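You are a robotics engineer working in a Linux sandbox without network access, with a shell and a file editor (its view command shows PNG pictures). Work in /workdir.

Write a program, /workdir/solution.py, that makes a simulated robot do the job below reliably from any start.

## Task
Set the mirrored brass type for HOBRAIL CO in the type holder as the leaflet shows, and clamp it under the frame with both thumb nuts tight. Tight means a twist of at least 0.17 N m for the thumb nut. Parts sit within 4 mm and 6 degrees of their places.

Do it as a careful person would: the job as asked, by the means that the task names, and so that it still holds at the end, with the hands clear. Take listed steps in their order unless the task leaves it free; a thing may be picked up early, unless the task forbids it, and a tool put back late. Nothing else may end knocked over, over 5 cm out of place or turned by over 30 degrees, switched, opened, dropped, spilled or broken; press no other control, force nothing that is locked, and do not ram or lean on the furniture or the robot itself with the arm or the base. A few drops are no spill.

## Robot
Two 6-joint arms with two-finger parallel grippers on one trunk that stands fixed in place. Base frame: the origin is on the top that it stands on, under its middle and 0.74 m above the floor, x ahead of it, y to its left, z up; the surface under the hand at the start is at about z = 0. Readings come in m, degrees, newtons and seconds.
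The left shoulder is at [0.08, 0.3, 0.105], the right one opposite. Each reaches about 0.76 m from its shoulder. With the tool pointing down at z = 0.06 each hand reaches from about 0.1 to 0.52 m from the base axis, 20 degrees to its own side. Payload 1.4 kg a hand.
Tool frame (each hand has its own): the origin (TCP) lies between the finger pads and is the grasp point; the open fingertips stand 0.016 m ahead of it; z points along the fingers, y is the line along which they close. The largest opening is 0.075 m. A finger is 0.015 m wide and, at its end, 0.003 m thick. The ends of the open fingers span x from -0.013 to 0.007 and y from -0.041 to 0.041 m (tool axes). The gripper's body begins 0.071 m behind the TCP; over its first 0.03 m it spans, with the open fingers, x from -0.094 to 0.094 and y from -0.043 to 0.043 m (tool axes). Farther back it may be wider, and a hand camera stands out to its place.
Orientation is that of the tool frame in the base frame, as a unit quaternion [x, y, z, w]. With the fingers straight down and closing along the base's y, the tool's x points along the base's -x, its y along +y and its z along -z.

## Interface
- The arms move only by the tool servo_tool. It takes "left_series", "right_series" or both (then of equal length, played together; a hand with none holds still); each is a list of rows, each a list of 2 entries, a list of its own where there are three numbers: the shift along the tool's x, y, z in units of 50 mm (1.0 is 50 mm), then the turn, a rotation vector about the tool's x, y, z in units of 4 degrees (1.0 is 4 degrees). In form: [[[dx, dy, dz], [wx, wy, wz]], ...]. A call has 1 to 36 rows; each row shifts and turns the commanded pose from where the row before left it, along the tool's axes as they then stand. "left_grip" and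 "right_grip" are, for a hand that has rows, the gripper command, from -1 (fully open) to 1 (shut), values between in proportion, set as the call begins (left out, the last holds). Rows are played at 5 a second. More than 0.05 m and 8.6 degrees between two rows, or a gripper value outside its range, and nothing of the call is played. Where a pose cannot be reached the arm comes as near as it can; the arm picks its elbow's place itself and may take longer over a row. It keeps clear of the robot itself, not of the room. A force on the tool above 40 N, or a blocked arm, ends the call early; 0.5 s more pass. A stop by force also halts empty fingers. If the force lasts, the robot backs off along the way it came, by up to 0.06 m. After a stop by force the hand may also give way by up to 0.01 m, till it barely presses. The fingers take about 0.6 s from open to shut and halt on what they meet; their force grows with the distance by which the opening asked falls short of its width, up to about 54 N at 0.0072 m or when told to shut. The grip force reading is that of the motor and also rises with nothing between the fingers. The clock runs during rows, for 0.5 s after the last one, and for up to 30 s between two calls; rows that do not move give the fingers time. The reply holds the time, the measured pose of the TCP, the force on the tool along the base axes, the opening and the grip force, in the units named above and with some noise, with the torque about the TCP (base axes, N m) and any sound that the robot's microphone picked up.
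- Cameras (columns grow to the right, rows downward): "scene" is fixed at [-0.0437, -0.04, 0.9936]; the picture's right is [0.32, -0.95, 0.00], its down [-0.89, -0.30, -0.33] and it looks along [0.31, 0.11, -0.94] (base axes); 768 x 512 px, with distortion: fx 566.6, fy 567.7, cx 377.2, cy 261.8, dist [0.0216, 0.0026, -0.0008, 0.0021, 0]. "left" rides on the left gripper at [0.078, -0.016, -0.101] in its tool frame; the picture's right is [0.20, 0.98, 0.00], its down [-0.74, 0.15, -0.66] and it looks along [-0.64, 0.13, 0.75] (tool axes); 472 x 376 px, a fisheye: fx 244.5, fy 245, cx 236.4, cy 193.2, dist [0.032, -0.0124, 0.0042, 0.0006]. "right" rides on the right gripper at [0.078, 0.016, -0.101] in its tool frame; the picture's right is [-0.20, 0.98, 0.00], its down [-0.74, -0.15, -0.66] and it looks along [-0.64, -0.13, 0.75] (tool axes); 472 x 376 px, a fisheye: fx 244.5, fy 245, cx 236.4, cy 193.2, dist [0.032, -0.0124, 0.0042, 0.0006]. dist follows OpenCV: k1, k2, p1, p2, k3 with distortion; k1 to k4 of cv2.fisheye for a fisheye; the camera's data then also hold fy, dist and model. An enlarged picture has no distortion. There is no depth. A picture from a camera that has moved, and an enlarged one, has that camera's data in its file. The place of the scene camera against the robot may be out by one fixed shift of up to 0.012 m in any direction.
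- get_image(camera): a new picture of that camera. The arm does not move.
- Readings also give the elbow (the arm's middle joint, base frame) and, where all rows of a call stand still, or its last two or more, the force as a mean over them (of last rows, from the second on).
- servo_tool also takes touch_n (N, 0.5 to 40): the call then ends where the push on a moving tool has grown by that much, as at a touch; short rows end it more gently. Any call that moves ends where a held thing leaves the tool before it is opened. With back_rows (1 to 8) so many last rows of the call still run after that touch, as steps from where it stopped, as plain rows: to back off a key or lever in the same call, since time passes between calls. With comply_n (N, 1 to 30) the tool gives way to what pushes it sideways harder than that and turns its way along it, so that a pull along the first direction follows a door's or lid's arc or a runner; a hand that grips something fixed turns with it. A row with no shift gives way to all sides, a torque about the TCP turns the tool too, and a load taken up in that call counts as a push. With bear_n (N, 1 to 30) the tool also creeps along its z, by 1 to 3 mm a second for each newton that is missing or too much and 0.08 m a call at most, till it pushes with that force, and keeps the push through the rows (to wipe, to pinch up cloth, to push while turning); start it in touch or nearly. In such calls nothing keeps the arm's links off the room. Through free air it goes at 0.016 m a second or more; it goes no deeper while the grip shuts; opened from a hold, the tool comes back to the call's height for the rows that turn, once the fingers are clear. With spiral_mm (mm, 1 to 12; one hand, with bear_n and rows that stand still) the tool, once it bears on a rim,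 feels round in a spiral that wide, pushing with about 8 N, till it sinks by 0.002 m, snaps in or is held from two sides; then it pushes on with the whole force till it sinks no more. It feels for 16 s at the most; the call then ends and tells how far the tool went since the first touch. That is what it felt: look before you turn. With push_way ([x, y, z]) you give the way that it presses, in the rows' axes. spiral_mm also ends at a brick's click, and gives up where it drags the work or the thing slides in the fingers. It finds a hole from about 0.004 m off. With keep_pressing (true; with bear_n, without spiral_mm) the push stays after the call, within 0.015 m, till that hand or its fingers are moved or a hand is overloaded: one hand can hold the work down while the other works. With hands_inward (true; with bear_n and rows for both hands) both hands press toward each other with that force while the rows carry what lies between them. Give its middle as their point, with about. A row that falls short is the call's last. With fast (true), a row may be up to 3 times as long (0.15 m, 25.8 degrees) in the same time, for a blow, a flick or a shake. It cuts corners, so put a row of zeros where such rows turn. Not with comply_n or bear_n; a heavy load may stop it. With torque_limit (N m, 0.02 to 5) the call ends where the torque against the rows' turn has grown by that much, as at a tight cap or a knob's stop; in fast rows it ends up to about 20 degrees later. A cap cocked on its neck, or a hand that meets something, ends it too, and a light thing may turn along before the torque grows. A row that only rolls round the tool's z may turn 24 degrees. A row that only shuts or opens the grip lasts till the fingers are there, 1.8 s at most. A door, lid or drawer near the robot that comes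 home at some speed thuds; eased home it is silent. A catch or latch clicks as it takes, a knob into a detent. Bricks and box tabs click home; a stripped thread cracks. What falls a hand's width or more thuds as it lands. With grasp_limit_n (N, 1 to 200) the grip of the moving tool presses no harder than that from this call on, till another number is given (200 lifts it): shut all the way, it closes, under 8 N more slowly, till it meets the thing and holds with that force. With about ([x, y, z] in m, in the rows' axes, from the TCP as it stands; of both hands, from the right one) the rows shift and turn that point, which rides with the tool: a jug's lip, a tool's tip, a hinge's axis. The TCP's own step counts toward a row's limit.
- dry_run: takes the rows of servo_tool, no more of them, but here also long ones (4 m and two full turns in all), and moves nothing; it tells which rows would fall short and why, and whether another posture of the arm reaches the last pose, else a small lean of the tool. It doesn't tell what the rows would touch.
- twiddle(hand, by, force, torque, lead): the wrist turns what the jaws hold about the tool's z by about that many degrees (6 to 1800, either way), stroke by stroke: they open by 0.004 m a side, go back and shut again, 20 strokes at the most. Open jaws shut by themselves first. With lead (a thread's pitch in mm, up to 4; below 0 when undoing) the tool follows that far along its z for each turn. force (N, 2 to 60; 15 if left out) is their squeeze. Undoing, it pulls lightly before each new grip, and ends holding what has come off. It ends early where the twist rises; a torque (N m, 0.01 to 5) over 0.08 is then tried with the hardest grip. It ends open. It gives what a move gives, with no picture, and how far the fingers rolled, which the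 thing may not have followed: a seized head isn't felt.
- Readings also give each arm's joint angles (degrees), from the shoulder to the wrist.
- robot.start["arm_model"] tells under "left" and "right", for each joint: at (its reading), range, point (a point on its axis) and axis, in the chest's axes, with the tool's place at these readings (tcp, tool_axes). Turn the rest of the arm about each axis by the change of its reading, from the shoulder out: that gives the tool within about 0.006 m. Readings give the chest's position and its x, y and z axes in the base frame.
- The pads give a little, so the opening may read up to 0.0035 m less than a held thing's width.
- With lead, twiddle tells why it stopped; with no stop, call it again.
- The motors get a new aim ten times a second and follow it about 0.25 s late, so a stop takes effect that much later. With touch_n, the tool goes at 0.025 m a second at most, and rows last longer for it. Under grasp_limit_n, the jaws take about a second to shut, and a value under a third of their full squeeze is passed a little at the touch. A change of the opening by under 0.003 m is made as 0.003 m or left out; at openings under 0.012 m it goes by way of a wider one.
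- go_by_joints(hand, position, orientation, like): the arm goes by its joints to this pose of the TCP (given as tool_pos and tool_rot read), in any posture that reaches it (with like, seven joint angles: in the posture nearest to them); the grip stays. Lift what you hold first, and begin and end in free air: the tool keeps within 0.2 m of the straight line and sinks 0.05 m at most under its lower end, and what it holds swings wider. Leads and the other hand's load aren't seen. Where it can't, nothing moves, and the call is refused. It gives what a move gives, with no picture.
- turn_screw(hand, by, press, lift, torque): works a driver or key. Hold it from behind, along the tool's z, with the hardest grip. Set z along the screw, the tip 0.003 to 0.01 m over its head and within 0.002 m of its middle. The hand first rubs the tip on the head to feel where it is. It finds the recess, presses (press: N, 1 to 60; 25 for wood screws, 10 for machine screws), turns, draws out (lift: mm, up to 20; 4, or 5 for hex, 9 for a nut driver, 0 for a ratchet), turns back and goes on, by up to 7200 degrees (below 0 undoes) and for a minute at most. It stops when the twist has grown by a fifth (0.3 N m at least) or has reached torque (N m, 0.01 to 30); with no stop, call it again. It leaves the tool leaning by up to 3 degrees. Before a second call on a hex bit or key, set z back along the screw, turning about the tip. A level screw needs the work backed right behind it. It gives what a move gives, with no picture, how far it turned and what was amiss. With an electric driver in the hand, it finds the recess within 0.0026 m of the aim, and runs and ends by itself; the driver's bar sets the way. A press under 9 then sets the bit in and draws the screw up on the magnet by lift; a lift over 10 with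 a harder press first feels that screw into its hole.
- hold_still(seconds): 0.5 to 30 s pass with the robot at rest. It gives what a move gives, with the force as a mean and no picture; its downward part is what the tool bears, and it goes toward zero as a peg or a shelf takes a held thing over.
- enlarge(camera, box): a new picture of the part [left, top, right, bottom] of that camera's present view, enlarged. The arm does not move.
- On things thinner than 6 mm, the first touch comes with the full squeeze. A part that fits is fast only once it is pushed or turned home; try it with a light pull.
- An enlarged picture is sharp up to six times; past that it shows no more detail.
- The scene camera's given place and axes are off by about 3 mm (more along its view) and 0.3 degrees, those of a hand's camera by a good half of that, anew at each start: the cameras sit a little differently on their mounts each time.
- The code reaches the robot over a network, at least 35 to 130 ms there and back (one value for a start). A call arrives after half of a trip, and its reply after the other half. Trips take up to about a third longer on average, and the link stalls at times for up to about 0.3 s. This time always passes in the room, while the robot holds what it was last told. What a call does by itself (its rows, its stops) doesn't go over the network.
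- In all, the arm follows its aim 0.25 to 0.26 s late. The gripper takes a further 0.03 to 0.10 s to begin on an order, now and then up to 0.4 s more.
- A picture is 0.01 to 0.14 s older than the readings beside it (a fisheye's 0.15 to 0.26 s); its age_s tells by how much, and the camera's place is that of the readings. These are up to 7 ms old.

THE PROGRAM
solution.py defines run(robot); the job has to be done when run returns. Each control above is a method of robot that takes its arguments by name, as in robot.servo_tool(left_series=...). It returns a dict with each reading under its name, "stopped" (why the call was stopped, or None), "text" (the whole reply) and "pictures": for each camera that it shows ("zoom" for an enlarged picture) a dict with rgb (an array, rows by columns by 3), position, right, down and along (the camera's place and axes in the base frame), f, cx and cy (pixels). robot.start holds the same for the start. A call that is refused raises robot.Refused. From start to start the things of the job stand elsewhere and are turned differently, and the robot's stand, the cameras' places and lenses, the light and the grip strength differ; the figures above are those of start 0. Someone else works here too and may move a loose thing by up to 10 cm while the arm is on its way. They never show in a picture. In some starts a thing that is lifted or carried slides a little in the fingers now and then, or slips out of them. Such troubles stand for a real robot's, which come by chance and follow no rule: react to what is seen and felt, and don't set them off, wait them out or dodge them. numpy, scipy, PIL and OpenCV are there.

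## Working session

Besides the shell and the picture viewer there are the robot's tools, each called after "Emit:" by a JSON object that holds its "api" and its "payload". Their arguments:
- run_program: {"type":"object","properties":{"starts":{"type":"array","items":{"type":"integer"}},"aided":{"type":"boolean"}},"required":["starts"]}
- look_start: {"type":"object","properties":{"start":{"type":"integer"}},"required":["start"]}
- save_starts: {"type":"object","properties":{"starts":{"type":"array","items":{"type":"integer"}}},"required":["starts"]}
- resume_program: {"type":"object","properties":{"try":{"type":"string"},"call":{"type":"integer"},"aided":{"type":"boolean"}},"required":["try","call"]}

Start 0 reads:
t: 0.0
left_tool_pos: [0.3969, 0.2967, 0.1103]
left_tool_rot: [-0.001, 1.0, -0.002, -0.013]
left_force: [-0.8, 0.6, 0.0]
left_wrist_torque: [0.01, 0.0, -0.04]
left_grip_width: 0.0749
left_finger_force: 0.0
left_joint angles: [0.4, 25.8, 0.0, 76.4, 79.2, 89.8, 0.5]
left_elbow: [0.195, 0.2989, 0.343]
right_tool_pos: [0.3974, -0.2967, 0.119]
right_tool_rot: [0.0, 1.0, 0.003, -0.018]
right_force: [-0.8, -0.3, 0.5]
right_wrist_torque: [-0.02, -0.01, 0.01]
right_grip_width: 0.0749
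right_finger_force: 0.0
right_joint angles: [0.3, 26.6, 0.0, 73.5, 82.0, 89.7, 0.3]
right_elbow: [0.198, -0.299, 0.341]
chest position: [-0.0001, -0.0002, 0.105]
chest axes: [[1.0, 0.0, 0.0], [0.0, 1.0, 0.0], [0.0, 0.0, 1.0]]
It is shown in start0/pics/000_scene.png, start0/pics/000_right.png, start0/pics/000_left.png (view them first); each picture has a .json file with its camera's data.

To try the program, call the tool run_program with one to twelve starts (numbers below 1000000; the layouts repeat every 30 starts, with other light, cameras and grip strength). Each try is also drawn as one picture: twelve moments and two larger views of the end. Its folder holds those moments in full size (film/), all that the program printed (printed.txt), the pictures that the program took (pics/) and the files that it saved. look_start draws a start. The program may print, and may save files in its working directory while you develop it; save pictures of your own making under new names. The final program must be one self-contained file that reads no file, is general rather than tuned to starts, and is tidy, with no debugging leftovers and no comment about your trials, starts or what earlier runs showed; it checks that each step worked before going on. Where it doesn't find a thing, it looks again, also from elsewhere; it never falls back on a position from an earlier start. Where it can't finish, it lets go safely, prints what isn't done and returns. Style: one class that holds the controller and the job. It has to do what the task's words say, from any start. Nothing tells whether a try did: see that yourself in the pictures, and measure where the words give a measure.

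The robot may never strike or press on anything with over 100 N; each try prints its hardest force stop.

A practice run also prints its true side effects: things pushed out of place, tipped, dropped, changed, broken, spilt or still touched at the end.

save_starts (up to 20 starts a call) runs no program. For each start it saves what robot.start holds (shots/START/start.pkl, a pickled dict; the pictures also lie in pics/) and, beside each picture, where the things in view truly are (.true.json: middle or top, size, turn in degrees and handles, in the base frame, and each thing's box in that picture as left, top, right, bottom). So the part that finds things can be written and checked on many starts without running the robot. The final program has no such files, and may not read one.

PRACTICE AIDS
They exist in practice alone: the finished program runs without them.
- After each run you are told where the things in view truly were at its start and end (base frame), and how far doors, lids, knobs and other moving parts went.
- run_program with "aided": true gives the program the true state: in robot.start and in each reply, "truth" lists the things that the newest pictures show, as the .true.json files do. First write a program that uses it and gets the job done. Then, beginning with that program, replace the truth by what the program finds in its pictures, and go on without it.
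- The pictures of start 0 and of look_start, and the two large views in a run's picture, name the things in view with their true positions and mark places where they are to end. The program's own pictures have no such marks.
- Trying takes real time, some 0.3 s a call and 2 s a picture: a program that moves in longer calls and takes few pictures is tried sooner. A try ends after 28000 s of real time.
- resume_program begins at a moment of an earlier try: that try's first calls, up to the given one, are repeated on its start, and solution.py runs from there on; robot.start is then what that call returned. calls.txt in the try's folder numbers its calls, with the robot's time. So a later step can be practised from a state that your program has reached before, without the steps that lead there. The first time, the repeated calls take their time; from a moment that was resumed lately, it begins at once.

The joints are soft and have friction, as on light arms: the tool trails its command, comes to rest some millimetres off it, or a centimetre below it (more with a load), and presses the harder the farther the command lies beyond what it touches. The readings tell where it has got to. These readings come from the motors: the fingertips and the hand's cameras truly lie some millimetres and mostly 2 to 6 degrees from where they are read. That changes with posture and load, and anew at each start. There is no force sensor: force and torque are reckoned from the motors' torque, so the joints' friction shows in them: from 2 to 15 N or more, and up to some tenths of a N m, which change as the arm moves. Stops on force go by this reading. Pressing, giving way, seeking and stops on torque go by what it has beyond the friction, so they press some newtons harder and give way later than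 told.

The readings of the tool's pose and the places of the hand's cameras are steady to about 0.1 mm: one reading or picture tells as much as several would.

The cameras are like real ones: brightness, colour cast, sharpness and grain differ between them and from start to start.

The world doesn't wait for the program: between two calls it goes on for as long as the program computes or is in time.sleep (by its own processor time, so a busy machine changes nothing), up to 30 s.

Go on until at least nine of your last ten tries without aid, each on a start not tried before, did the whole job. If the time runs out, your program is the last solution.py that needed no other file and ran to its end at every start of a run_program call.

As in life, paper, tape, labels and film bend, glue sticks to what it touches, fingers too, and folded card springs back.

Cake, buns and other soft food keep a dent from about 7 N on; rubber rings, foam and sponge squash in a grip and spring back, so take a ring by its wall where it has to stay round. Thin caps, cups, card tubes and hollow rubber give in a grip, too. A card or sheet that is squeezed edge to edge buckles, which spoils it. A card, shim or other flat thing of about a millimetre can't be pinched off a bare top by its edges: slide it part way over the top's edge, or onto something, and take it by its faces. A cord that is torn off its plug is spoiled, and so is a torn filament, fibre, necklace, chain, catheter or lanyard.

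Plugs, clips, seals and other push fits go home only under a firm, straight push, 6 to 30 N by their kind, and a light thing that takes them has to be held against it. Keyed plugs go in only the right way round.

```bash
cd /workdir; ls -laR . | head -50; cat start0/pics/*.json; nproc; free -g
```

```text
.:
total 16
drwxr-xr-x  4 agent agent 4096 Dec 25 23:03 .
drwxr-xr-x 22 root  root  4096 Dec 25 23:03 ..
drwxr-xr-x  2 agent agent 4096 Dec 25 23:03 pics
drwxr-xr-x  3 agent agent 4096 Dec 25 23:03 start0

./pics:
total 8
drwxr-xr-x 2 agent agent 4096 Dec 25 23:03 .
drwxr-xr-x 4 agent agent 4096 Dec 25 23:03 ..

./start0:
total 12
drwxr-xr-x 3 agent agent 4096 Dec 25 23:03 .
drwxr-xr-x 4 agent agent 4096 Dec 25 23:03 ..
drwxr-xr-x 2 agent agent 4096 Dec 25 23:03 pics

./start0/pics:
total 1116
drwxr-xr-x 2 agent agent   4096 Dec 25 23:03 .
drwxr-xr-x 3 agent agent   4096 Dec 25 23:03 ..
-rw-r--r-- 1 agent agent    271 Jan  1  1970 000_left.json
-rw-r--r-- 1 agent agent 260287 Jan  1  1970 000_left.png
-rw-r--r-- 1 agent agent    275 Jan  1  1970 000_right.json
-rw-r--r-- 1 agent agent 230571 Jan  1  1970 000_right.png
-rw-r--r-- 1 agent agent    273 Jan  1  1970 000_scene.json
-rw-r--r-- 1 agent agent 626662 Jan  1  1970 000_scene.png
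{"position": [0.322, 0.2809, 0.2135], "right": [-0.2059, 0.9786, 0.0011], "down": [0.7554, 0.1583, 0.6359], "along": [0.6221, 0.1317, -0.7718], "f": 244.5, "cx": 236.4, "cy": 193.2, "fy": 245.0, "dist": [0.032, -0.0124, 0.0042, 0.0006], "model": "fisheye", "age_s": 0.21}{"position": [0.3241, -0.2822, 0.2238], "right": [0.2011, 0.9795, -0.003], "down": [0.7635, -0.1549, 0.6271], "along": [0.6138, -0.1285, -0.7789], "f": 244.5, "cx": 236.4, "cy": 193.2, "fy": 245.0, "dist": [0.032, -0.0124, 0.0042, 0.0006], "model": "fisheye", "age_s": 0.231}{"position": [-0.0437, -0.04, 0.9936], "right": [0.3224, -0.9466, 0.0], "down": [-0.8936, -0.3043, -0.33], "along": [0.3123, 0.1064, -0.944], "f": 566.6, "cx": 377.2, "cy": 261.8, "fy": 567.7, "dist": [0.0216, 0.0026, -0.0008, 0.0021, 0], "model": "radial", "age_s": 0.037}2
               total        used        free      shared  buff/cache   available
Mem:               3           0           3           0           0           3
Swap:              0           0           0
```

View /workdir/start0/pics/000_scene.png

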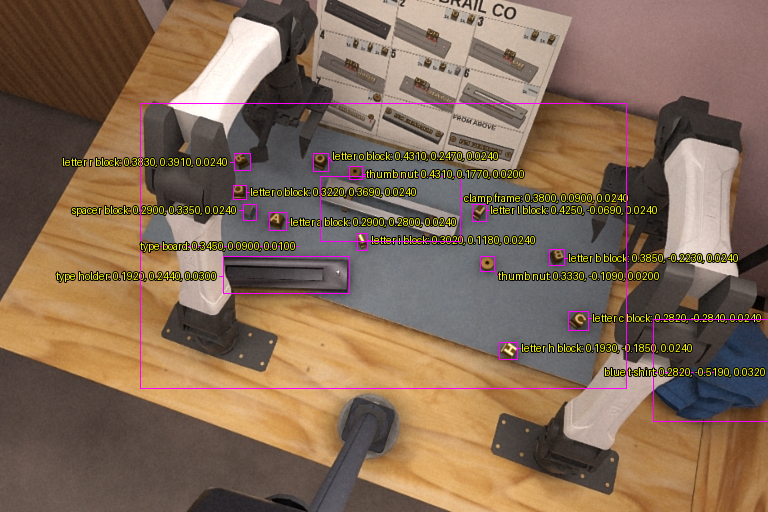

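View /workdir/start0/pics/000_right.png

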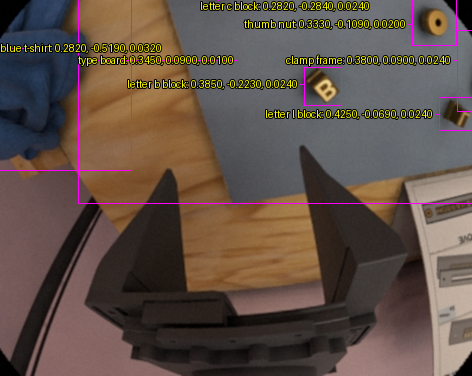

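View /workdir/start0/pics/000_left.png

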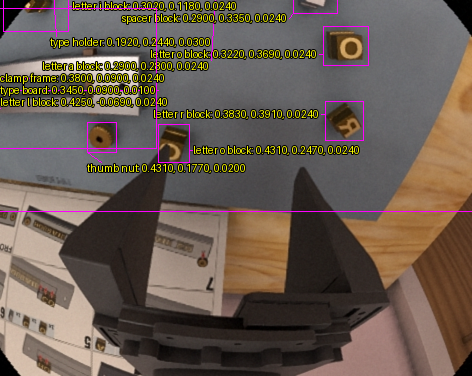

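Emit:
{"api": "save_starts", "payload": {"starts": [0,1,2,3,4,5,6,7,8,9,10,11,12,13,14,15,16,17,18,19]}}

```text
shots/0: start.pkl, pics/000_scene.true.json, pics/000_right.true.json, pics/000_left.true.json
shots/1: start.pkl, pics/000_scene.true.json, pics/000_right.true.json, pics/000_left.true.json
shots/2: start.pkl, pics/000_scene.true.json, pics/000_right.true.json, pics/000_left.true.json
shots/3: start.pkl, pics/000_scene.true.json, pics/000_right.true.json, pics/000_left.true.json
shots/4: start.pkl, pics/000_scene.true.json, pics/000_right.true.json, pics/000_left.true.json
shots/5: start.pkl, pics/000_scene.true.json, pics/000_right.true.json, pics/000_left.true.json
shots/6: start.pkl, pics/000_scene.true.json, pics/000_right.true.json, pics/000_left.true.json
shots/7: start.pkl, pics/000_scene.true.json, pics/000_right.true.json, pics/000_left.true.json
shots/8: start.pkl, pics/000_scene.true.json, pics/000_right.true.json, pics/000_left.true.json
shots/9: start.pkl, pics/000_scene.true.json, pics/000_right.true.json, pics/000_left.true.json
shots/10: start.pkl, pics/000_scene.true.json, pics/000_right.true.json, pics/000_left.true.json
shots/11: start.pkl, pics/000_scene.true.json, pics/000_right.true.json, pics/000_left.true.json
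shots/12: start.pkl, pics/000_scene.true.json, pics/000_right.true.json, pics/000_left.true.json
shots/13: start.pkl, pics/000_scene.true.json, pics/000_right.true.json, pics/000_left.true.json
shots/14: start.pkl, pics/000_scene.true.json, pics/000_right.true.json, pics/000_left.true.json
shots/15: start.pkl, pics/000_scene.true.json, pics/000_right.true.json, pics/000_left.true.json
shots/16: start.pkl, pics/000_scene.true.json, pics/000_right.true.json, pics/000_left.true.json
shots/17: start.pkl, pics/000_scene.true.json, pics/000_right.true.json, pics/000_left.true.json
shots/18: start.pkl, pics/000_scene.true.json, pics/000_right.true.json, pics/000_left.true.json
shots/19: start.pkl, pics/000_scene.true.json, pics/000_right.true.json, pics/000_left.true.json
```

Emit:
{"api": "look_start", "payload": {"start": 1}}

```text
t: 0.0
left_tool_pos: [0.394, 0.2964, 0.111]
left_tool_rot: [0.0, 1.0, -0.003, -0.019]
left_force: [0.0, 0.3, 0.0]
left_wrist_torque: [-0.03, 0.0, 0.0]
left_grip_width: 0.075
left_finger_force: 0.0
left_joint angles: [0.4, 25.8, 0.0, 76.4, 80.0, 89.7, 0.4]
left_elbow: [0.195, 0.299, 0.3431]
right_tool_pos: [0.3977, -0.2963, 0.1178]
right_tool_rot: [0.0, 1.0, 0.003, -0.018]
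right_force: [-0.8, 0.1, -0.6]
right_wrist_torque: [-0.02, 0.0, 0.0]
right_grip_width: 0.075
right_finger_force: 0.1
right_joint angles: [0.4, 26.6, 0.0, 73.6, 81.8, 89.7, 0.4]
right_elbow: [0.1982, -0.2989, 0.341]
chest position: [0.0001, 0.0001, 0.1052]
chest axes: [[1.0, 0.0, 0.0], [0.0, 1.0, 0.0], [0.0, 0.0, 1.0]]
pictures: runs/002_start1/pics/000_scene.png, runs/002_start1/pics/000_right.png, runs/002_start1/pics/000_left.png
```

```bash
cd /workdir; ls shots/0/pics; cat shots/0/pics/000_scene.true.json; echo; python3 -c "
import pickle
s=pickle.load(open('shots/0/start.pkl','rb'))
for k,v in s.items():
    if k!='pictures': print(k,':',v)
for k,v in s['pictures'].items(): print(k,{a:(b if a!='rgb' else b.shape) for a,b in v.items()})
"; python3 -V; pip list 2>/dev/null
```

```text
000_left.json
000_left.png
000_left.true.json
000_right.json
000_right.png
000_right.true.json
000_scene.json
000_scene.png
000_scene.true.json
{"time_s": 0.0, "things": [{"name": "type holder", "centre": [0.192, 0.244, 0.03], "size": [0.261, 0.056, 0.036], "yaw": 107.0, "tilt": 0, "foot_top_z": [0.012, 0.048], "box": [223, 256, 349, 293]}, {"name": "letter h block", "centre": [0.193, -0.185, 0.024], "size": [0.018, 0.022, 0.025], "yaw": -17.0, "tilt": 0, "foot_top_z": [0.012, 0.037], "box": [499, 342, 517, 359]}, {"name": "letter o block", "centre": [0.322, 0.369, 0.024], "size": [0.02, 0.022, 0.025], "yaw": -70.0, "tilt": 0, "foot_top_z": [0.012, 0.037], "box": [233, 185, 246, 199]}, {"name": "letter b block", "centre": [0.385, -0.223, 0.024], "size": [0.016, 0.022, 0.025], "yaw": -55.0, "tilt": 0, "foot_top_z": [0.012, 0.037], "box": [549, 249, 564, 265]}, {"name": "letter r block", "centre": [0.383, 0.391, 0.024], "size": [0.017, 0.022, 0.025], "yaw": 51.0, "tilt": 0, "foot_top_z":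 [0.012, 0.037], "box": [234, 153, 250, 170]}, {"name": "letter a block", "centre": [0.29, 0.28, 0.024], "size": [0.022, 0.022, 0.025], "yaw": -90.0, "tilt": 0, "foot_top_z": [0.012, 0.037], "box": [269, 212, 286, 230]}, {"name": "letter i block", "centre": [0.302, 0.118, 0.024], "size": [0.012, 0.022, 0.025], "yaw": -47.0, "tilt": 0, "foot_top_z": [0.012, 0.037], "box": [357, 233, 367, 250]}, {"name": "letter l block", "centre": [0.425, -0.069, 0.024], "size": [0.014, 0.022, 0.025], "yaw": -108.0, "tilt": 0, "foot_top_z": [0.012, 0.037], "box": [472, 204, 486, 221]}, {"name": "spacer block", "centre": [0.29, 0.335, 0.024], "size": [0.013, 0.022, 0.023], "yaw": -90.0, "tilt": 0, "foot_top_z": [0.012, 0.035], "box": [243, 204, 256, 220]}, {"name": "letter c block", "centre": [0.282, -0.284, 0.024], "size": [0.019, 0.022, 0.025], "yaw": 66.0, "tilt": 0, "foot_top_z": [0.012, 0.037], "box": [568, 311, 588, 330]}, {"name": "letter o block", "centre": [0.431, 0.247, 0.024], "size": [0.02, 0.022, 0.025], "yaw": 80.0, "tilt": 0, "foot_top_z": [0.012, 0.037], "box": [313, 153, 328, 171]}, {"name": "clamp frame", "centre": [0.38, 0.09, 0.024], "size": [0.257, 0.05, 0.008], "yaw": -90.0, "tilt": 0, "foot_top_z": [0.02, 0.028], "box": [320, 176, 460, 241]}, {"name": "thumb nut", "centre": [0.431, 0.177, 0.02], "size": [0.024, 0.024, 0.015], "yaw": -98.0, "tilt": 0, "foot_top_z": [0.012, 0.027], "box": [349, 166, 362, 179]}, {"name": "thumb nut", "centre": [0.333, -0.109, 0.02], "size": [0.024, 0.024, 0.015], "yaw": -6.0, "tilt": 0, "foot_top_z": [0.012, 0.027], "box": [480, 256, 494, 271]}, {"name": "type board", "centre": [0.345, 0.09, 0.01], "size": [0.84, 0.33, 0.02], "yaw": -90.0, "tilt": 0, "foot_top_z": [0.0, 0.02], "box": [140, 103, 626, 388]}, {"name": "blue t-shirt", "centre":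 [0.282, -0.519, 0.032], "corners": [[0.183, -0.475, 0.002], [0.353, -0.619, 0.004], [0.383, -0.57, 0.004], [0.235, -0.402, 0.008]], "top_z": 0.111, "own_corners": [[0.361, -0.515, 0.001], [0.289, -0.523, 0.001], [0.233, -0.421, 0.001], [0.337, -0.596, 0.001]], "lies_open": 0.2, "neck": [0.198, -0.497, 0.005], "box": [653, 319, 776, 421]}]}
stopped : None
text : t: 0.0
left_tool_pos: [0.3969, 0.2967, 0.1103]
left_tool_rot: [-0.001, 1.0, -0.002, -0.013]
left_force: [-0.8, 0.6, 0.0]
left_wrist_torque: [0.01, 0.0, -0.04]
left_grip_width: 0.0749
left_finger_force: 0.0
left_joint angles: [0.4, 25.8, 0.0, 76.4, 79.2, 89.8, 0.5]
left_elbow: [0.195, 0.2989, 0.343]
right_tool_pos: [0.3974, -0.2967, 0.119]
right_tool_rot: [0.0, 1.0, 0.003, -0.018]
right_force: [-0.8, -0.3, 0.5]
right_wrist_torque: [-0.02, -0.01, 0.01]
right_grip_width: 0.0749
right_finger_force: 0.0
right_joint angles: [0.3, 26.6, 0.0, 73.5, 82.0, 89.7, 0.3]
right_elbow: [0.198, -0.299, 0.341]
chest position: [-0.0001, -0.0002, 0.105]
chest axes: [[1.0, 0.0, 0.0], [0.0, 1.0, 0.0], [0.0, 0.0, 1.0]]
t : 0.0
left_tool_pos : [0.3969, 0.2967, 0.1103]
left_tool_rot : [-0.001, 1.0, -0.002, -0.013]
left_force : [-0.8, 0.6, 0.0]
left_wrist_torque : [0.01, 0.0, -0.04]
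left_grip_width : 0.0749
left_finger_force : 0.0
left_joint angles : [0.4, 25.8, 0.0, 76.4, 79.2, 89.8, 0.5]
left_elbow : [0.195, 0.2989, 0.343]
right_tool_pos : [0.3974, -0.2967, 0.119]
right_tool_rot : [0.0, 1.0, 0.003, -0.018]
right_force : [-0.8, -0.3, 0.5]
right_wrist_torque : [-0.02, -0.01, 0.01]
right_grip_width : 0.0749
right_finger_force : 0.0
right_joint angles : [0.3, 26.6, 0.0, 73.5, 82.0, 89.7, 0.3]
right_elbow : [0.198, -0.299, 0.341]
chest position : [-0.0001, -0.0002, 0.105]
chest axes : [[1.0, 0.0, 0.0], [0.0, 1.0, 0.0], [0.0, 0.0, 1.0]]
arm_model : {'left': {'at': [0.38, 25.8, 0.0, 76.43, 79.22, 89.76, 0.5], 'range': [[-148.0, 173.0], [-88.0, 118.0], [0.0, 0.0], [2.0, 175.0], [-88.0, 88.0], [2.0, 178.0], [-118.0, 118.0]], 'point': [[0.06, 0.3, -0.0409], [0.08, 0.2998, 0.0], [0.08, 0.2998, 0.0], [0.1949, 0.2991, 0.2377], [0.447, 0.2974, 0.2445], [0.4847, 0.2972, 0.1695], [0.4443, 0.2973, 0.1352]], 'axis': [[0.0, 0.0, -1.0], [0.0066, 1.0, 0.0], [0.0, 0.0, 0.0], [0.0066, 1.0, 0.0], [0.0066, 1.0, 0.0], [0.9997, -0.0066, -0.0253], [0.0253, 0.0041, 0.9997]], 'slides': [False, False, False, False, False, False, False], 'tcp': [0.397, 0.2967, 0.0054], 'tool_axes': [[-0.9997, -0.0021, 0.0253], [-0.0022, 1.0, -0.004], [-0.0253, -0.0041, -0.9997]]}, 'right': {'at': [0.35, 26.59, 0.0, 73.45, 82.04, 89.7, 0.3], 'range': [[-148.0, 173.0], [-88.0, 118.0], [0.0, 0.0], [2.0, 175.0], [-88.0, 88.0], [2.0, 178.0], [-118.0, 118.0]], 'point': [[0.06, -0.3, -0.0409], [0.08, -0.2999, 0.0], [0.08, -0.2999, 0.0], [0.1982, -0.2991, 0.2361], [0.4499, -0.2976, 0.2525], [0.4867, -0.2974, 0.1771], [0.4459, -0.2975, 0.1432]], 'axis': [[0.0, 0.0, 1.0], [-0.006, 1.0, 0.0], [0.0, 0.0, 0.0], [-0.006, 1.0, 0.0], [-0.006, 1.0, 0.0], [-0.9993, -0.006, 0.0364], [-0.0364, 0.005, -0.9993]], 'slides':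 [False, False, False, False, False, False, False], 'tcp': [0.3971, -0.2969, 0.0139], 'tool_axes': [[-0.9993, -0.0007, 0.0364], [-0.0005, 1.0, 0.005], [-0.0364, 0.005, -0.9993]]}}
scene {'position': array([-0.0437, -0.04  ,  0.9936]), 'right': array([ 0.3224, -0.9466,  0.    ]), 'down': array([-0.8936, -0.3043, -0.33  ]), 'along': array([ 0.3123,  0.1064, -0.944 ]), 'f': 566.6, 'cx': 377.2, 'cy': 261.8, 'fy': 567.7, 'dist': array([ 0.0216,  0.0026, -0.0008,  0.0021,  0.    ]), 'model': 'radial', 'age_s': 0.037, 'rgb': (512, 768, 3)}
right {'position': array([ 0.3241, -0.2822,  0.2238]), 'right': array([ 0.2011,  0.9795, -0.003 ]), 'down': array([ 0.7635, -0.1549,  0.6271]), 'along': array([ 0.6138, -0.1285, -0.7789]), 'f': 244.5, 'cx': 236.4, 'cy': 193.2, 'fy': 245.0, 'dist': array([ 0.032 , -0.0124,  0.0042,  0.0006]), 'model': 'fisheye', 'age_s': 0.231, 'rgb': (376, 472, 3)}
left {'position': array([0.322 , 0.2809, 0.2135]), 'right': array([-0.2059,  0.9786,  0.0011]), 'down': array([0.7554, 0.1583, 0.6359]), 'along': array([ 0.6221,  0.1317, -0.7718]), 'f': 244.5, 'cx': 236.4, 'cy': 193.2, 'fy': 245.0, 'dist': array([ 0.032 , -0.0124,  0.0042,  0.0006]), 'model': 'fisheye', 'age_s': 0.21, 'rgb': (376, 472, 3)}
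Python 3.13.15
```

View /workdir/runs/002_start1/pics/000_scene.png

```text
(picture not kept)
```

```bash
cd /workdir; mkdir -p dev; cat > solution.py <<'EOF'
import numpy as np
from PIL import Image
def run(robot):
    def z(box,name):
        r=robot.enlarge(camera='scene',box=box)
        p=r['pictures']['zoom']
        print(name,{k:v for k,v in p.items() if k!='rgb'},p['rgb'].shape, r['t'])
        print(r['text'])
    z([340,0,660,280],'leaf')
    z([385,0,515,100],'a')
    z([450,30,660,170],'a')
    z([350,60,500,180],'a')
    z([420,110,600,280],'a')
    z([480,190,590,280],'a')
    z([290,250,440,430],'holder')
    z([310,180,480,320],'frame')
    z([170,210,250,270],'bl')
    z([390,180,500,250],'bl')
    z([470,280,560,345],'bl')
    print([a for a in dir(robot) if not a.startswith('_')])
EOF
python3 - <<'EOF'
from PIL import Image
import json
ims=[Image.open(f'/workdir/shots/{i}/pics/000_scene.png') for i in range(20)]
for k in range(2):
    W=Image.new('RGB',(512*3,341*4))
    for j in range(12):
        i=k*12+j
        if i<20: W.paste(ims[i].resize((512,341)),((j%3)*512,(j//3)*341))
    W.save(f'/workdir/dev/sheet{k}.png')
for i in range(20):
    print(i,open(f'/workdir/shots/{i}/pics/000_scene.json').read())
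EOF
```

```text
0 {"position": [-0.0437, -0.04, 0.9936], "right": [0.3224, -0.9466, 0.0], "down": [-0.8936, -0.3043, -0.33], "along": [0.3123, 0.1064, -0.944], "f": 566.6, "cx": 377.2, "cy": 261.8, "fy": 567.7, "dist": [0.0216, 0.0026, -0.0008, 0.0021, 0], "model": "radial", "age_s": 0.037}
1 {"position": [-0.0757, -0.3098, 0.8891], "right": [0.6816, -0.7317, 0.0], "down": [-0.6113, -0.5695, -0.5495], "along": [0.4021, 0.3746, -0.8355], "f": 660.0, "cx": 377.2, "cy": 261.8, "fy": 661.3, "dist": [0.0216, 0.0026, -0.0008, 0.0021, 0], "model": "radial", "age_s": 0.101}
2 {"position": [-0.0903, -0.0983, 1.0505], "right": [0.0512, -0.9987, 0.0], "down": [-0.9483, -0.0486, -0.3137], "along": [0.3133, 0.0161, -0.9495], "f": 691.0, "cx": 377.2, "cy": 261.8, "fy": 692.3, "dist": [0.0216, 0.0026, -0.0008, 0.0021, 0], "model": "radial", "age_s": 0.06}
3 {"position": [-0.1045, 0.577, 1.162], "right": [-0.8782, -0.4783, 0.0], "down": [-0.4022, 0.7385, -0.5412], "along": [0.2589, -0.4753, -0.8409], "f": 691.0, "cx": 377.2, "cy": 261.8, "fy": 692.3, "dist": [0.0216, 0.0026, -0.0008, 0.0021, 0], "model": "radial", "age_s": 0.021}
4 {"position": [0.1232, 0.0025, 1.0038], "right": [0.0349, -0.9994, 0.0], "down": [-0.9877, -0.0345, -0.1524], "along": [0.1523, 0.0053, -0.9883], "f": 613.8, "cx": 377.2, "cy": 261.8, "fy": 615.0, "dist": [0.0216, 0.0026, -0.0008, 0.0021, 0], "model": "radial", "age_s": 0.057}
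5 {"position": [-0.0733, 0.1804, 0.9921], "right": [-0.5989, -0.8008, 0.0], "down": [-0.7396, 0.5531, -0.3834], "along": [0.307, -0.2296, -0.9236], "f": 635.3, "cx": 377.2, "cy": 261.8, "fy": 636.6, "dist": [0.0216, 0.0026, -0.0008, 0.0021, 0], "model": "radial", "age_s": 0.111}
6 {"position": [-0.3068, -0.6448, 1.0123], "right": [0.7431, -0.6692, 0.0], "down": [-0.4791, -0.532, -0.6982], "along": [0.4672, 0.5188, -0.7159], "f": 691.0, "cx": 377.2, "cy": 261.8, "fy": 692.3, "dist": [0.0216, 0.0026, -0.0008, 0.0021, 0], "model": "radial", "age_s": 0.097}
7 {"position": [-0.0935, -0.5415, 0.7424], "right": [0.8241, -0.5664, 0.0], "down": [-0.4073, -0.5927, -0.6949], "along": [0.3936, 0.5727, -0.7191], "f": 638.3, "cx": 377.2, "cy": 261.8, "fy": 639.5, "dist": [0.0216, 0.0026, -0.0008, 0.0021, 0], "model": "radial", "age_s": 0.113}
8 {"position": [-0.2833, 0.1248, 1.3204], "right": [-0.2761, -0.9611, 0.0], "down": [-0.8806, 0.253, -0.4008], "along": [0.3852, -0.1107, -0.9162], "f": 691.0, "cx": 377.2, "cy": 261.8, "fy": 692.3, "dist": [0.0216, 0.0026, -0.0008, 0.0021, 0], "model": "radial", "age_s": 0.028}
9 {"position": [-0.1464, -0.4058, 0.7807], "right": [0.7432, -0.6691, 0.0], "down": [-0.4926, -0.5472, -0.6767], "along": [0.4528, 0.5029, -0.7363], "f": 691.0, "cx": 377.2, "cy": 261.8, "fy": 692.3, "dist": [0.0216, 0.0026, -0.0008, 0.0021, 0], "model": "radial", "age_s": 0.085}
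10 {"position": [-0.1094, -0.3505, 0.8741], "right": [0.6792, -0.7339, 0.0], "down": [-0.6146, -0.5688, -0.5466], "along": [0.4011, 0.3713, -0.8374], "f": 562.2, "cx": 377.2, "cy": 261.8, "fy": 563.4, "dist": [0.0216, 0.0026, -0.0008, 0.0021, 0], "model": "radial", "age_s": 0.029}
11 {"position": [-0.066, -0.4612, 0.7849], "right": [0.8199, -0.5726, 0.0], "down": [-0.4292, -0.6146, -0.6618], "along": [0.3789, 0.5426, -0.7496], "f": 669.4, "cx": 377.2, "cy": 261.8, "fy": 670.7, "dist": [0.0216, 0.0026, -0.0008, 0.0021, 0], "model": "radial", "age_s": 0.026}
12 {"position": [-0.2736, -0.4379, 0.6633], "right": [0.6098, -0.7925, 0.0], "down": [-0.475, -0.3655, -0.8005], "along": [0.6344, 0.4881, -0.5994], "f": 691.0, "cx": 377.2, "cy": 261.8, "fy": 692.3, "dist": [0.0216, 0.0026, -0.0008, 0.0021, 0], "model": "radial", "age_s": 0.019}
13 {"position": [-0.2009, -0.4831, 0.6736], "right": [0.7372, -0.6757, 0.0], "down": [-0.4306, -0.4697, -0.7707], "along": [0.5208, 0.5681, -0.6372], "f": 691.0, "cx": 377.2, "cy": 261.8, "fy": 692.3, "dist": [0.0216, 0.0026, -0.0008, 0.0021, 0], "model": "radial", "age_s": 0.129}
14 {"position": [-0.012, -0.3469, 0.903], "right": [0.8188, -0.5741, 0.0], "down": [-0.4949, -0.7059, -0.5067], "along": [0.2909, 0.4149, -0.8621], "f": 587.6, "cx": 377.2, "cy": 261.8, "fy": 588.7, "dist": [0.0216, 0.0026, -0.0008, 0.0021, 0], "model": "radial", "age_s": 0.085}
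15 {"position": [-0.1832, -0.5186, 0.6608], "right": [0.7562, -0.6543, 0.0], "down": [-0.3606, -0.4168, -0.8344], "along": [0.546, 0.631, -0.5511], "f": 691.0, "cx": 377.2, "cy": 261.8, "fy": 692.3, "dist": [0.0216, 0.0026, -0.0008, 0.0021, 0], "model": "radial", "age_s": 0.046}
16 {"position": [-0.2929, -0.4411, 0.7023], "right": [0.6144, -0.789, 0.0], "down": [-0.5086, -0.396, -0.7646], "along": [0.6033, 0.4697, -0.6445], "f": 691.0, "cx": 377.2, "cy": 261.8, "fy": 692.3, "dist": [0.0216, 0.0026, -0.0008, 0.0021, 0], "model": "radial", "age_s": 0.104}
17 {"position": [0.1148, 0.0768, 1.0362], "right": [-0.4622, -0.8868, 0.0], "down": [-0.8724, 0.4548, -0.1791], "along": [0.1588, -0.0828, -0.9838], "f": 654.8, "cx": 377.2, "cy": 261.8, "fy": 656.1, "dist": [0.0216, 0.0026, -0.0008, 0.0021, 0], "model": "radial", "age_s": 0.086}
18 {"position": [-0.1487, -0.2981, 0.8621], "right": [0.5951, -0.8036, 0.0], "down": [-0.6703, -0.4964, -0.5516], "along": [0.4433, 0.3283, -0.8341], "f": 565.8, "cx": 377.2, "cy": 261.8, "fy": 567.0, "dist": [0.0216, 0.0026, -0.0008, 0.0021, 0], "model": "radial", "age_s": 0.078}
19 {"position": [-0.1787, -0.3376, 0.8131], "right": [0.6332, -0.774, 0.0], "down": [-0.6041, -0.4942, -0.6252], "along": [0.4839, 0.3959, -0.7805], "f": 596.6, "cx": 377.2, "cy": 261.8, "fy": 597.8, "dist": [0.0216, 0.0026, -0.0008, 0.0021, 0], "model": "radial", "age_s": 0.111}
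```

Emit:
{"api": "run_program", "payload": {"starts": [1]}}

```text
start 1: the program crashed; ended at 0 s after 1 calls; force stops 0; side effects: none; picture: runs/003_start1/film.png
truly, at the start (base frame, m): type holder middle [0.238, 0.018, 0.03], turned -108.0 degrees; letter h block middle [0.195, -0.214, 0.024], turned -19.0 degrees; letter o block middle [0.319, 0.417, 0.024], turned -143.0 degrees; letter b block middle [0.428, -0.162, 0.024], turned -102.0 degrees; letter r block middle [0.406, 0.411, 0.024], turned -139.0 degrees; letter a block middle [0.2, 0.303, 0.024], turned -160.0 degrees; letter i block middle [0.493, 0.01, 0.024], turned -126.0 degrees; letter l block middle [0.448, 0.112, 0.024], turned -32.0 degrees; spacer block middle [0.185, 0.338, 0.024], turned -98.0 degrees; letter c block middle [0.34, -0.208, 0.024], turned 144.0 degrees; letter o block middle [0.491, 0.097, 0.024], turned 173.0 degrees; clamp frame middle [0.38, 0.09, 0.024], turned -90.0 degrees; thumb nut middle [0.439, 0.197, 0.02], turned 96.0 degrees; thumb nut middle [0.412, -0.079, 0.02], turned 61.0 degrees; type board middle [0.345, 0.09, 0.01], turned -90.0 degrees; blue t-shirt middle [0.282, -0.519, 0.032], its own corners (two of the hem, then the upper outer ends) [[0.361, -0.515, 0.001], [0.289, -0.523, 0.001], [0.233, -0.421, 0.001], [0.337, -0.596, 0.001]], the middle of its top edge [0.198, -0.497, 0.005], 20% lying open
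truly, at the end (base frame, m): type holder middle [0.238, 0.018, 0.03], turned -108.0 degrees; letter h block middle [0.195, -0.214, 0.024], turned -19.0 degrees; letter o block middle [0.319, 0.417, 0.024], turned -143.0 degrees; letter b block middle [0.428, -0.162, 0.024], turned -102.0 degrees; letter r block middle [0.406, 0.411, 0.024], turned -139.0 degrees; letter a block middle [0.2, 0.303, 0.024], turned -160.0 degrees; letter i block middle [0.493, 0.01, 0.024], turned -126.0 degrees; letter l block middle [0.448, 0.112, 0.024], turned -32.0 degrees; spacer block middle [0.185, 0.338, 0.024], turned -98.0 degrees; letter c block middle [0.34, -0.208, 0.024], turned 144.0 degrees; letter o block middle [0.491, 0.097, 0.024], turned 173.0 degrees; clamp frame middle [0.38, 0.09, 0.024], turned -90.0 degrees; thumb nut middle [0.439, 0.197, 0.02], turned 96.0 degrees; thumb nut middle [0.412, -0.079, 0.02], turned 61.0 degrees; type board middle [0.345, 0.09, 0.01], turned -90.0 degrees; blue t-shirt middle [0.282, -0.519, 0.032], its own corners (two of the hem, then the upper outer ends) [[0.361, -0.515, 0.001], [0.289, -0.523, 0.001], [0.233, -0.421, 0.001], [0.337, -0.596, 0.001]], the middle of its top edge [0.198, -0.497, 0.005], 20% lying open
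Traceback (most recent call last):
  File "solution.py", line 9, in run
    z([340,0,660,280],'leaf')
    ~^^^^^^^^^^^^^^^^^^^^^^^^
  File "solution.py", line 7, in z
    print(name,{k:v for k,v in p.items() if k!='rgb'},p['rgb'].shape, r['t'])
                                                                      ~^^^^^
KeyError: 't'
```

```bash
cd /workdir; sed -i "s/, r\['t'\])/, list(r.keys()))/" solution.py; ls -R runs/003_start1
```

```text
runs/003_start1:
calls.txt
film
film.png
pics
printed.txt
solution.py

runs/003_start1/film:
00_0s.png
01_0s.png
02_0s.png
03_0s.png
04_0s.png
05_0s.png
06_0s.png
07_0s.png
08_0s.png
09_0s.png
10_0s.png
11_0s.png

runs/003_start1/pics:
000_left.json
000_left.png
000_right.json
000_right.png
000_scene.json
000_scene.png
001_zoom.json
001_zoom.png
```

Emit:
{"api": "run_program", "payload": {"starts": [1]}}

```text
start 1: the program ran to its end; ended at 1 s after 11 calls; force stops 0; side effects: none; picture: runs/004_start1/film.png
truly, at the start (base frame, m): type holder middle [0.238, 0.018, 0.03], turned -108.0 degrees; letter h block middle [0.195, -0.214, 0.024], turned -19.0 degrees; letter o block middle [0.319, 0.417, 0.024], turned -143.0 degrees; letter b block middle [0.428, -0.162, 0.024], turned -102.0 degrees; letter r block middle [0.406, 0.411, 0.024], turned -139.0 degrees; letter a block middle [0.2, 0.303, 0.024], turned -160.0 degrees; letter i block middle [0.493, 0.01, 0.024], turned -126.0 degrees; letter l block middle [0.448, 0.112, 0.024], turned -32.0 degrees; spacer block middle [0.185, 0.338, 0.024], turned -98.0 degrees; letter c block middle [0.34, -0.208, 0.024], turned 144.0 degrees; letter o block middle [0.491, 0.097, 0.024], turned 173.0 degrees; clamp frame middle [0.38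, 0.09, 0.024], turned -90.0 degrees; thumb nut middle [0.439, 0.197, 0.02], turned 96.0 degrees; thumb nut middle [0.412, -0.079, 0.02], turned 61.0 degrees; type board middle [0.345, 0.09, 0.01], turned -90.0 degrees; blue t-shirt middle [0.282, -0.519, 0.032], its own corners (two of the hem, then the upper outer ends) [[0.361, -0.515, 0.001], [0.289, -0.523, 0.001], [0.233, -0.421, 0.001], [0.337, -0.596, 0.001]], the middle of its top edge [0.198, -0.497, 0.005], 20% lying open
truly, at the end (base frame, m): type holder middle [0.238, 0.018, 0.03], turned -108.0 degrees; letter h block middle [0.195, -0.214, 0.024], turned -19.0 degrees; letter o block middle [0.319, 0.417, 0.024], turned -143.0 degrees; letter b block middle [0.428, -0.162, 0.024], turned -102.0 degrees; letter r block middle [0.406, 0.411, 0.024], turned -139.0 degrees; letter a block middle [0.2, 0.303, 0.024], turned -160.0 degrees; letter i block middle [0.493, 0.01, 0.024], turned -126.0 degrees; letter l block middle [0.448, 0.112, 0.024], turned -32.0 degrees; spacer block middle [0.185, 0.338, 0.024], turned -98.0 degrees; letter c block middle [0.34, -0.208, 0.024], turned 144.0 degrees; letter o block middle [0.491, 0.097, 0.024], turned 173.0 degrees; clamp frame middle [0.38, 0.09, 0.024], turned -90.0 degrees; thumb nut middle [0.439, 0.197, 0.02], turned 96.0 degrees; thumb nut middle [0.412, -0.079, 0.02], turned 61.0 degrees; type board middle [0.345, 0.09, 0.01], turned -90.0 degrees; blue t-shirt middle [0.282, -0.519, 0.032], its own corners (two of the hem, then the upper outer ends) [[0.361, -0.515, 0.001], [0.289, -0.523, 0.001], [0.233, -0.421, 0.001], [0.337, -0.596, 0.001]], the middle of its top edge [0.198, -0.497, 0.005], 20% lying open
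 -15.9, 'cy': 457.0, 'age_s': 0.054} (512, 768, 3) ['stopped', 'text', '3.02 times; it has an f, cx and cy of its own', 'pictures']
3.02 times; it has an f, cx and cy of its own
a {'position': array([-0.0757, -0.3098,  0.8891]), 'right': array([ 0.6816, -0.7317,  0.    ]), 'down': array([-0.6113, -0.5695, -0.5495]), 'along': array([ 0.4021,  0.3746, -0.8355]), 'f': 3768.7, 'cx': -514.1, 'cy': 408.3, 'age_s': 0.068} (512, 768, 3) ['stopped', 'text', '5.71 times; it has an f, cx and cy of its own', 'pictures']
5.71 times; it has an f, cx and cy of its own
holder {'position': array([-0.0757, -0.3098,  0.8891]), 'right': array([ 0.6816, -0.7317,  0.    ]), 'down': array([-0.6113, -0.5695, -0.5495]), 'along': array([ 0.4021,  0.3746, -0.8355]), 'f': 1881.8, 'cx': 418.8, 'cy': 33.4, 'age_s': 0.091} (512, 768, 3) ['stopped', 'text', '2.85 times; it has an f, cx and cy of its own', 'pictures']
2.85 times; it has an f, cx and cy of its own
frame {'position': array([-0.0757, -0.3098,  0.8891]), 'right': array([ 0.6816, -0.7317,  0.    ]), 'down': array([-0.6113, -0.5695, -0.5495]), 'along': array([ 0.4021,  0.3746, -0.8355]), 'f': 2419.1, 'cx': 319.0, 'cy': 298.9, 'age_s': 0.038} (512, 768, 3) ['stopped', 'text', '3.67 times; it has an f, cx and cy of its own', 'pictures']
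3.67 times; it has an f, cx and cy of its own
bl {'position': array([-0.0757, -0.3098,  0.8891]), 'right': array([ 0.6816, -0.7317,  0.    ]), 'down': array([-0.6113, -0.5695, -0.5495]), 'along': array([ 0.4021,  0.3746, -0.8355]), 'f': 5640.2, 'cx': 1813.0, 'cy': 441.3, 'age_s': 0.071} (512, 768, 3) ['stopped', 'text', '8.55 times; it has an f, cx and cy of its own', 'pictures']
8.55 times; it has an f, cx and cy of its own
bl {'position': array([-0.0757, -0.3098,  0.8891]), 'right': array([ 0.6816, -0.7317,  0.    ]), 'down': array([-0.6113, -0.5695, -0.5495]), 'along': array([ 0.4021,  0.3746, -0.8355]), 'f': 4614.2, 'cx': -89.2, 'cy': 582.2, 'age_s': 0.084} (512, 768, 3) ['stopped', 'text', '6.99 times; it has an f, cx and cy of its own', 'pictures']
6.99 times; it has an f, cx and cy of its own
bl {'position': array([-0.0757, -0.3098,  0.8891]), 'right': array([ 0.6816, -0.7317,  0.    ]), 'down': array([-0.6113, -0.5695, -0.5495]), 'along': array([ 0.4021,  0.3746, -0.8355]), 'f': 5213.5, 'cx': -701.5, 'cy': -143.5, 'age_s': 0.051} (512, 768, 3) ['stopped', 'text', '7.90 times; it has an f, cx and cy of its own', 'pictures']
7.90 times; it has an f, cx and cy of its own
['Refused', 'start']
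```

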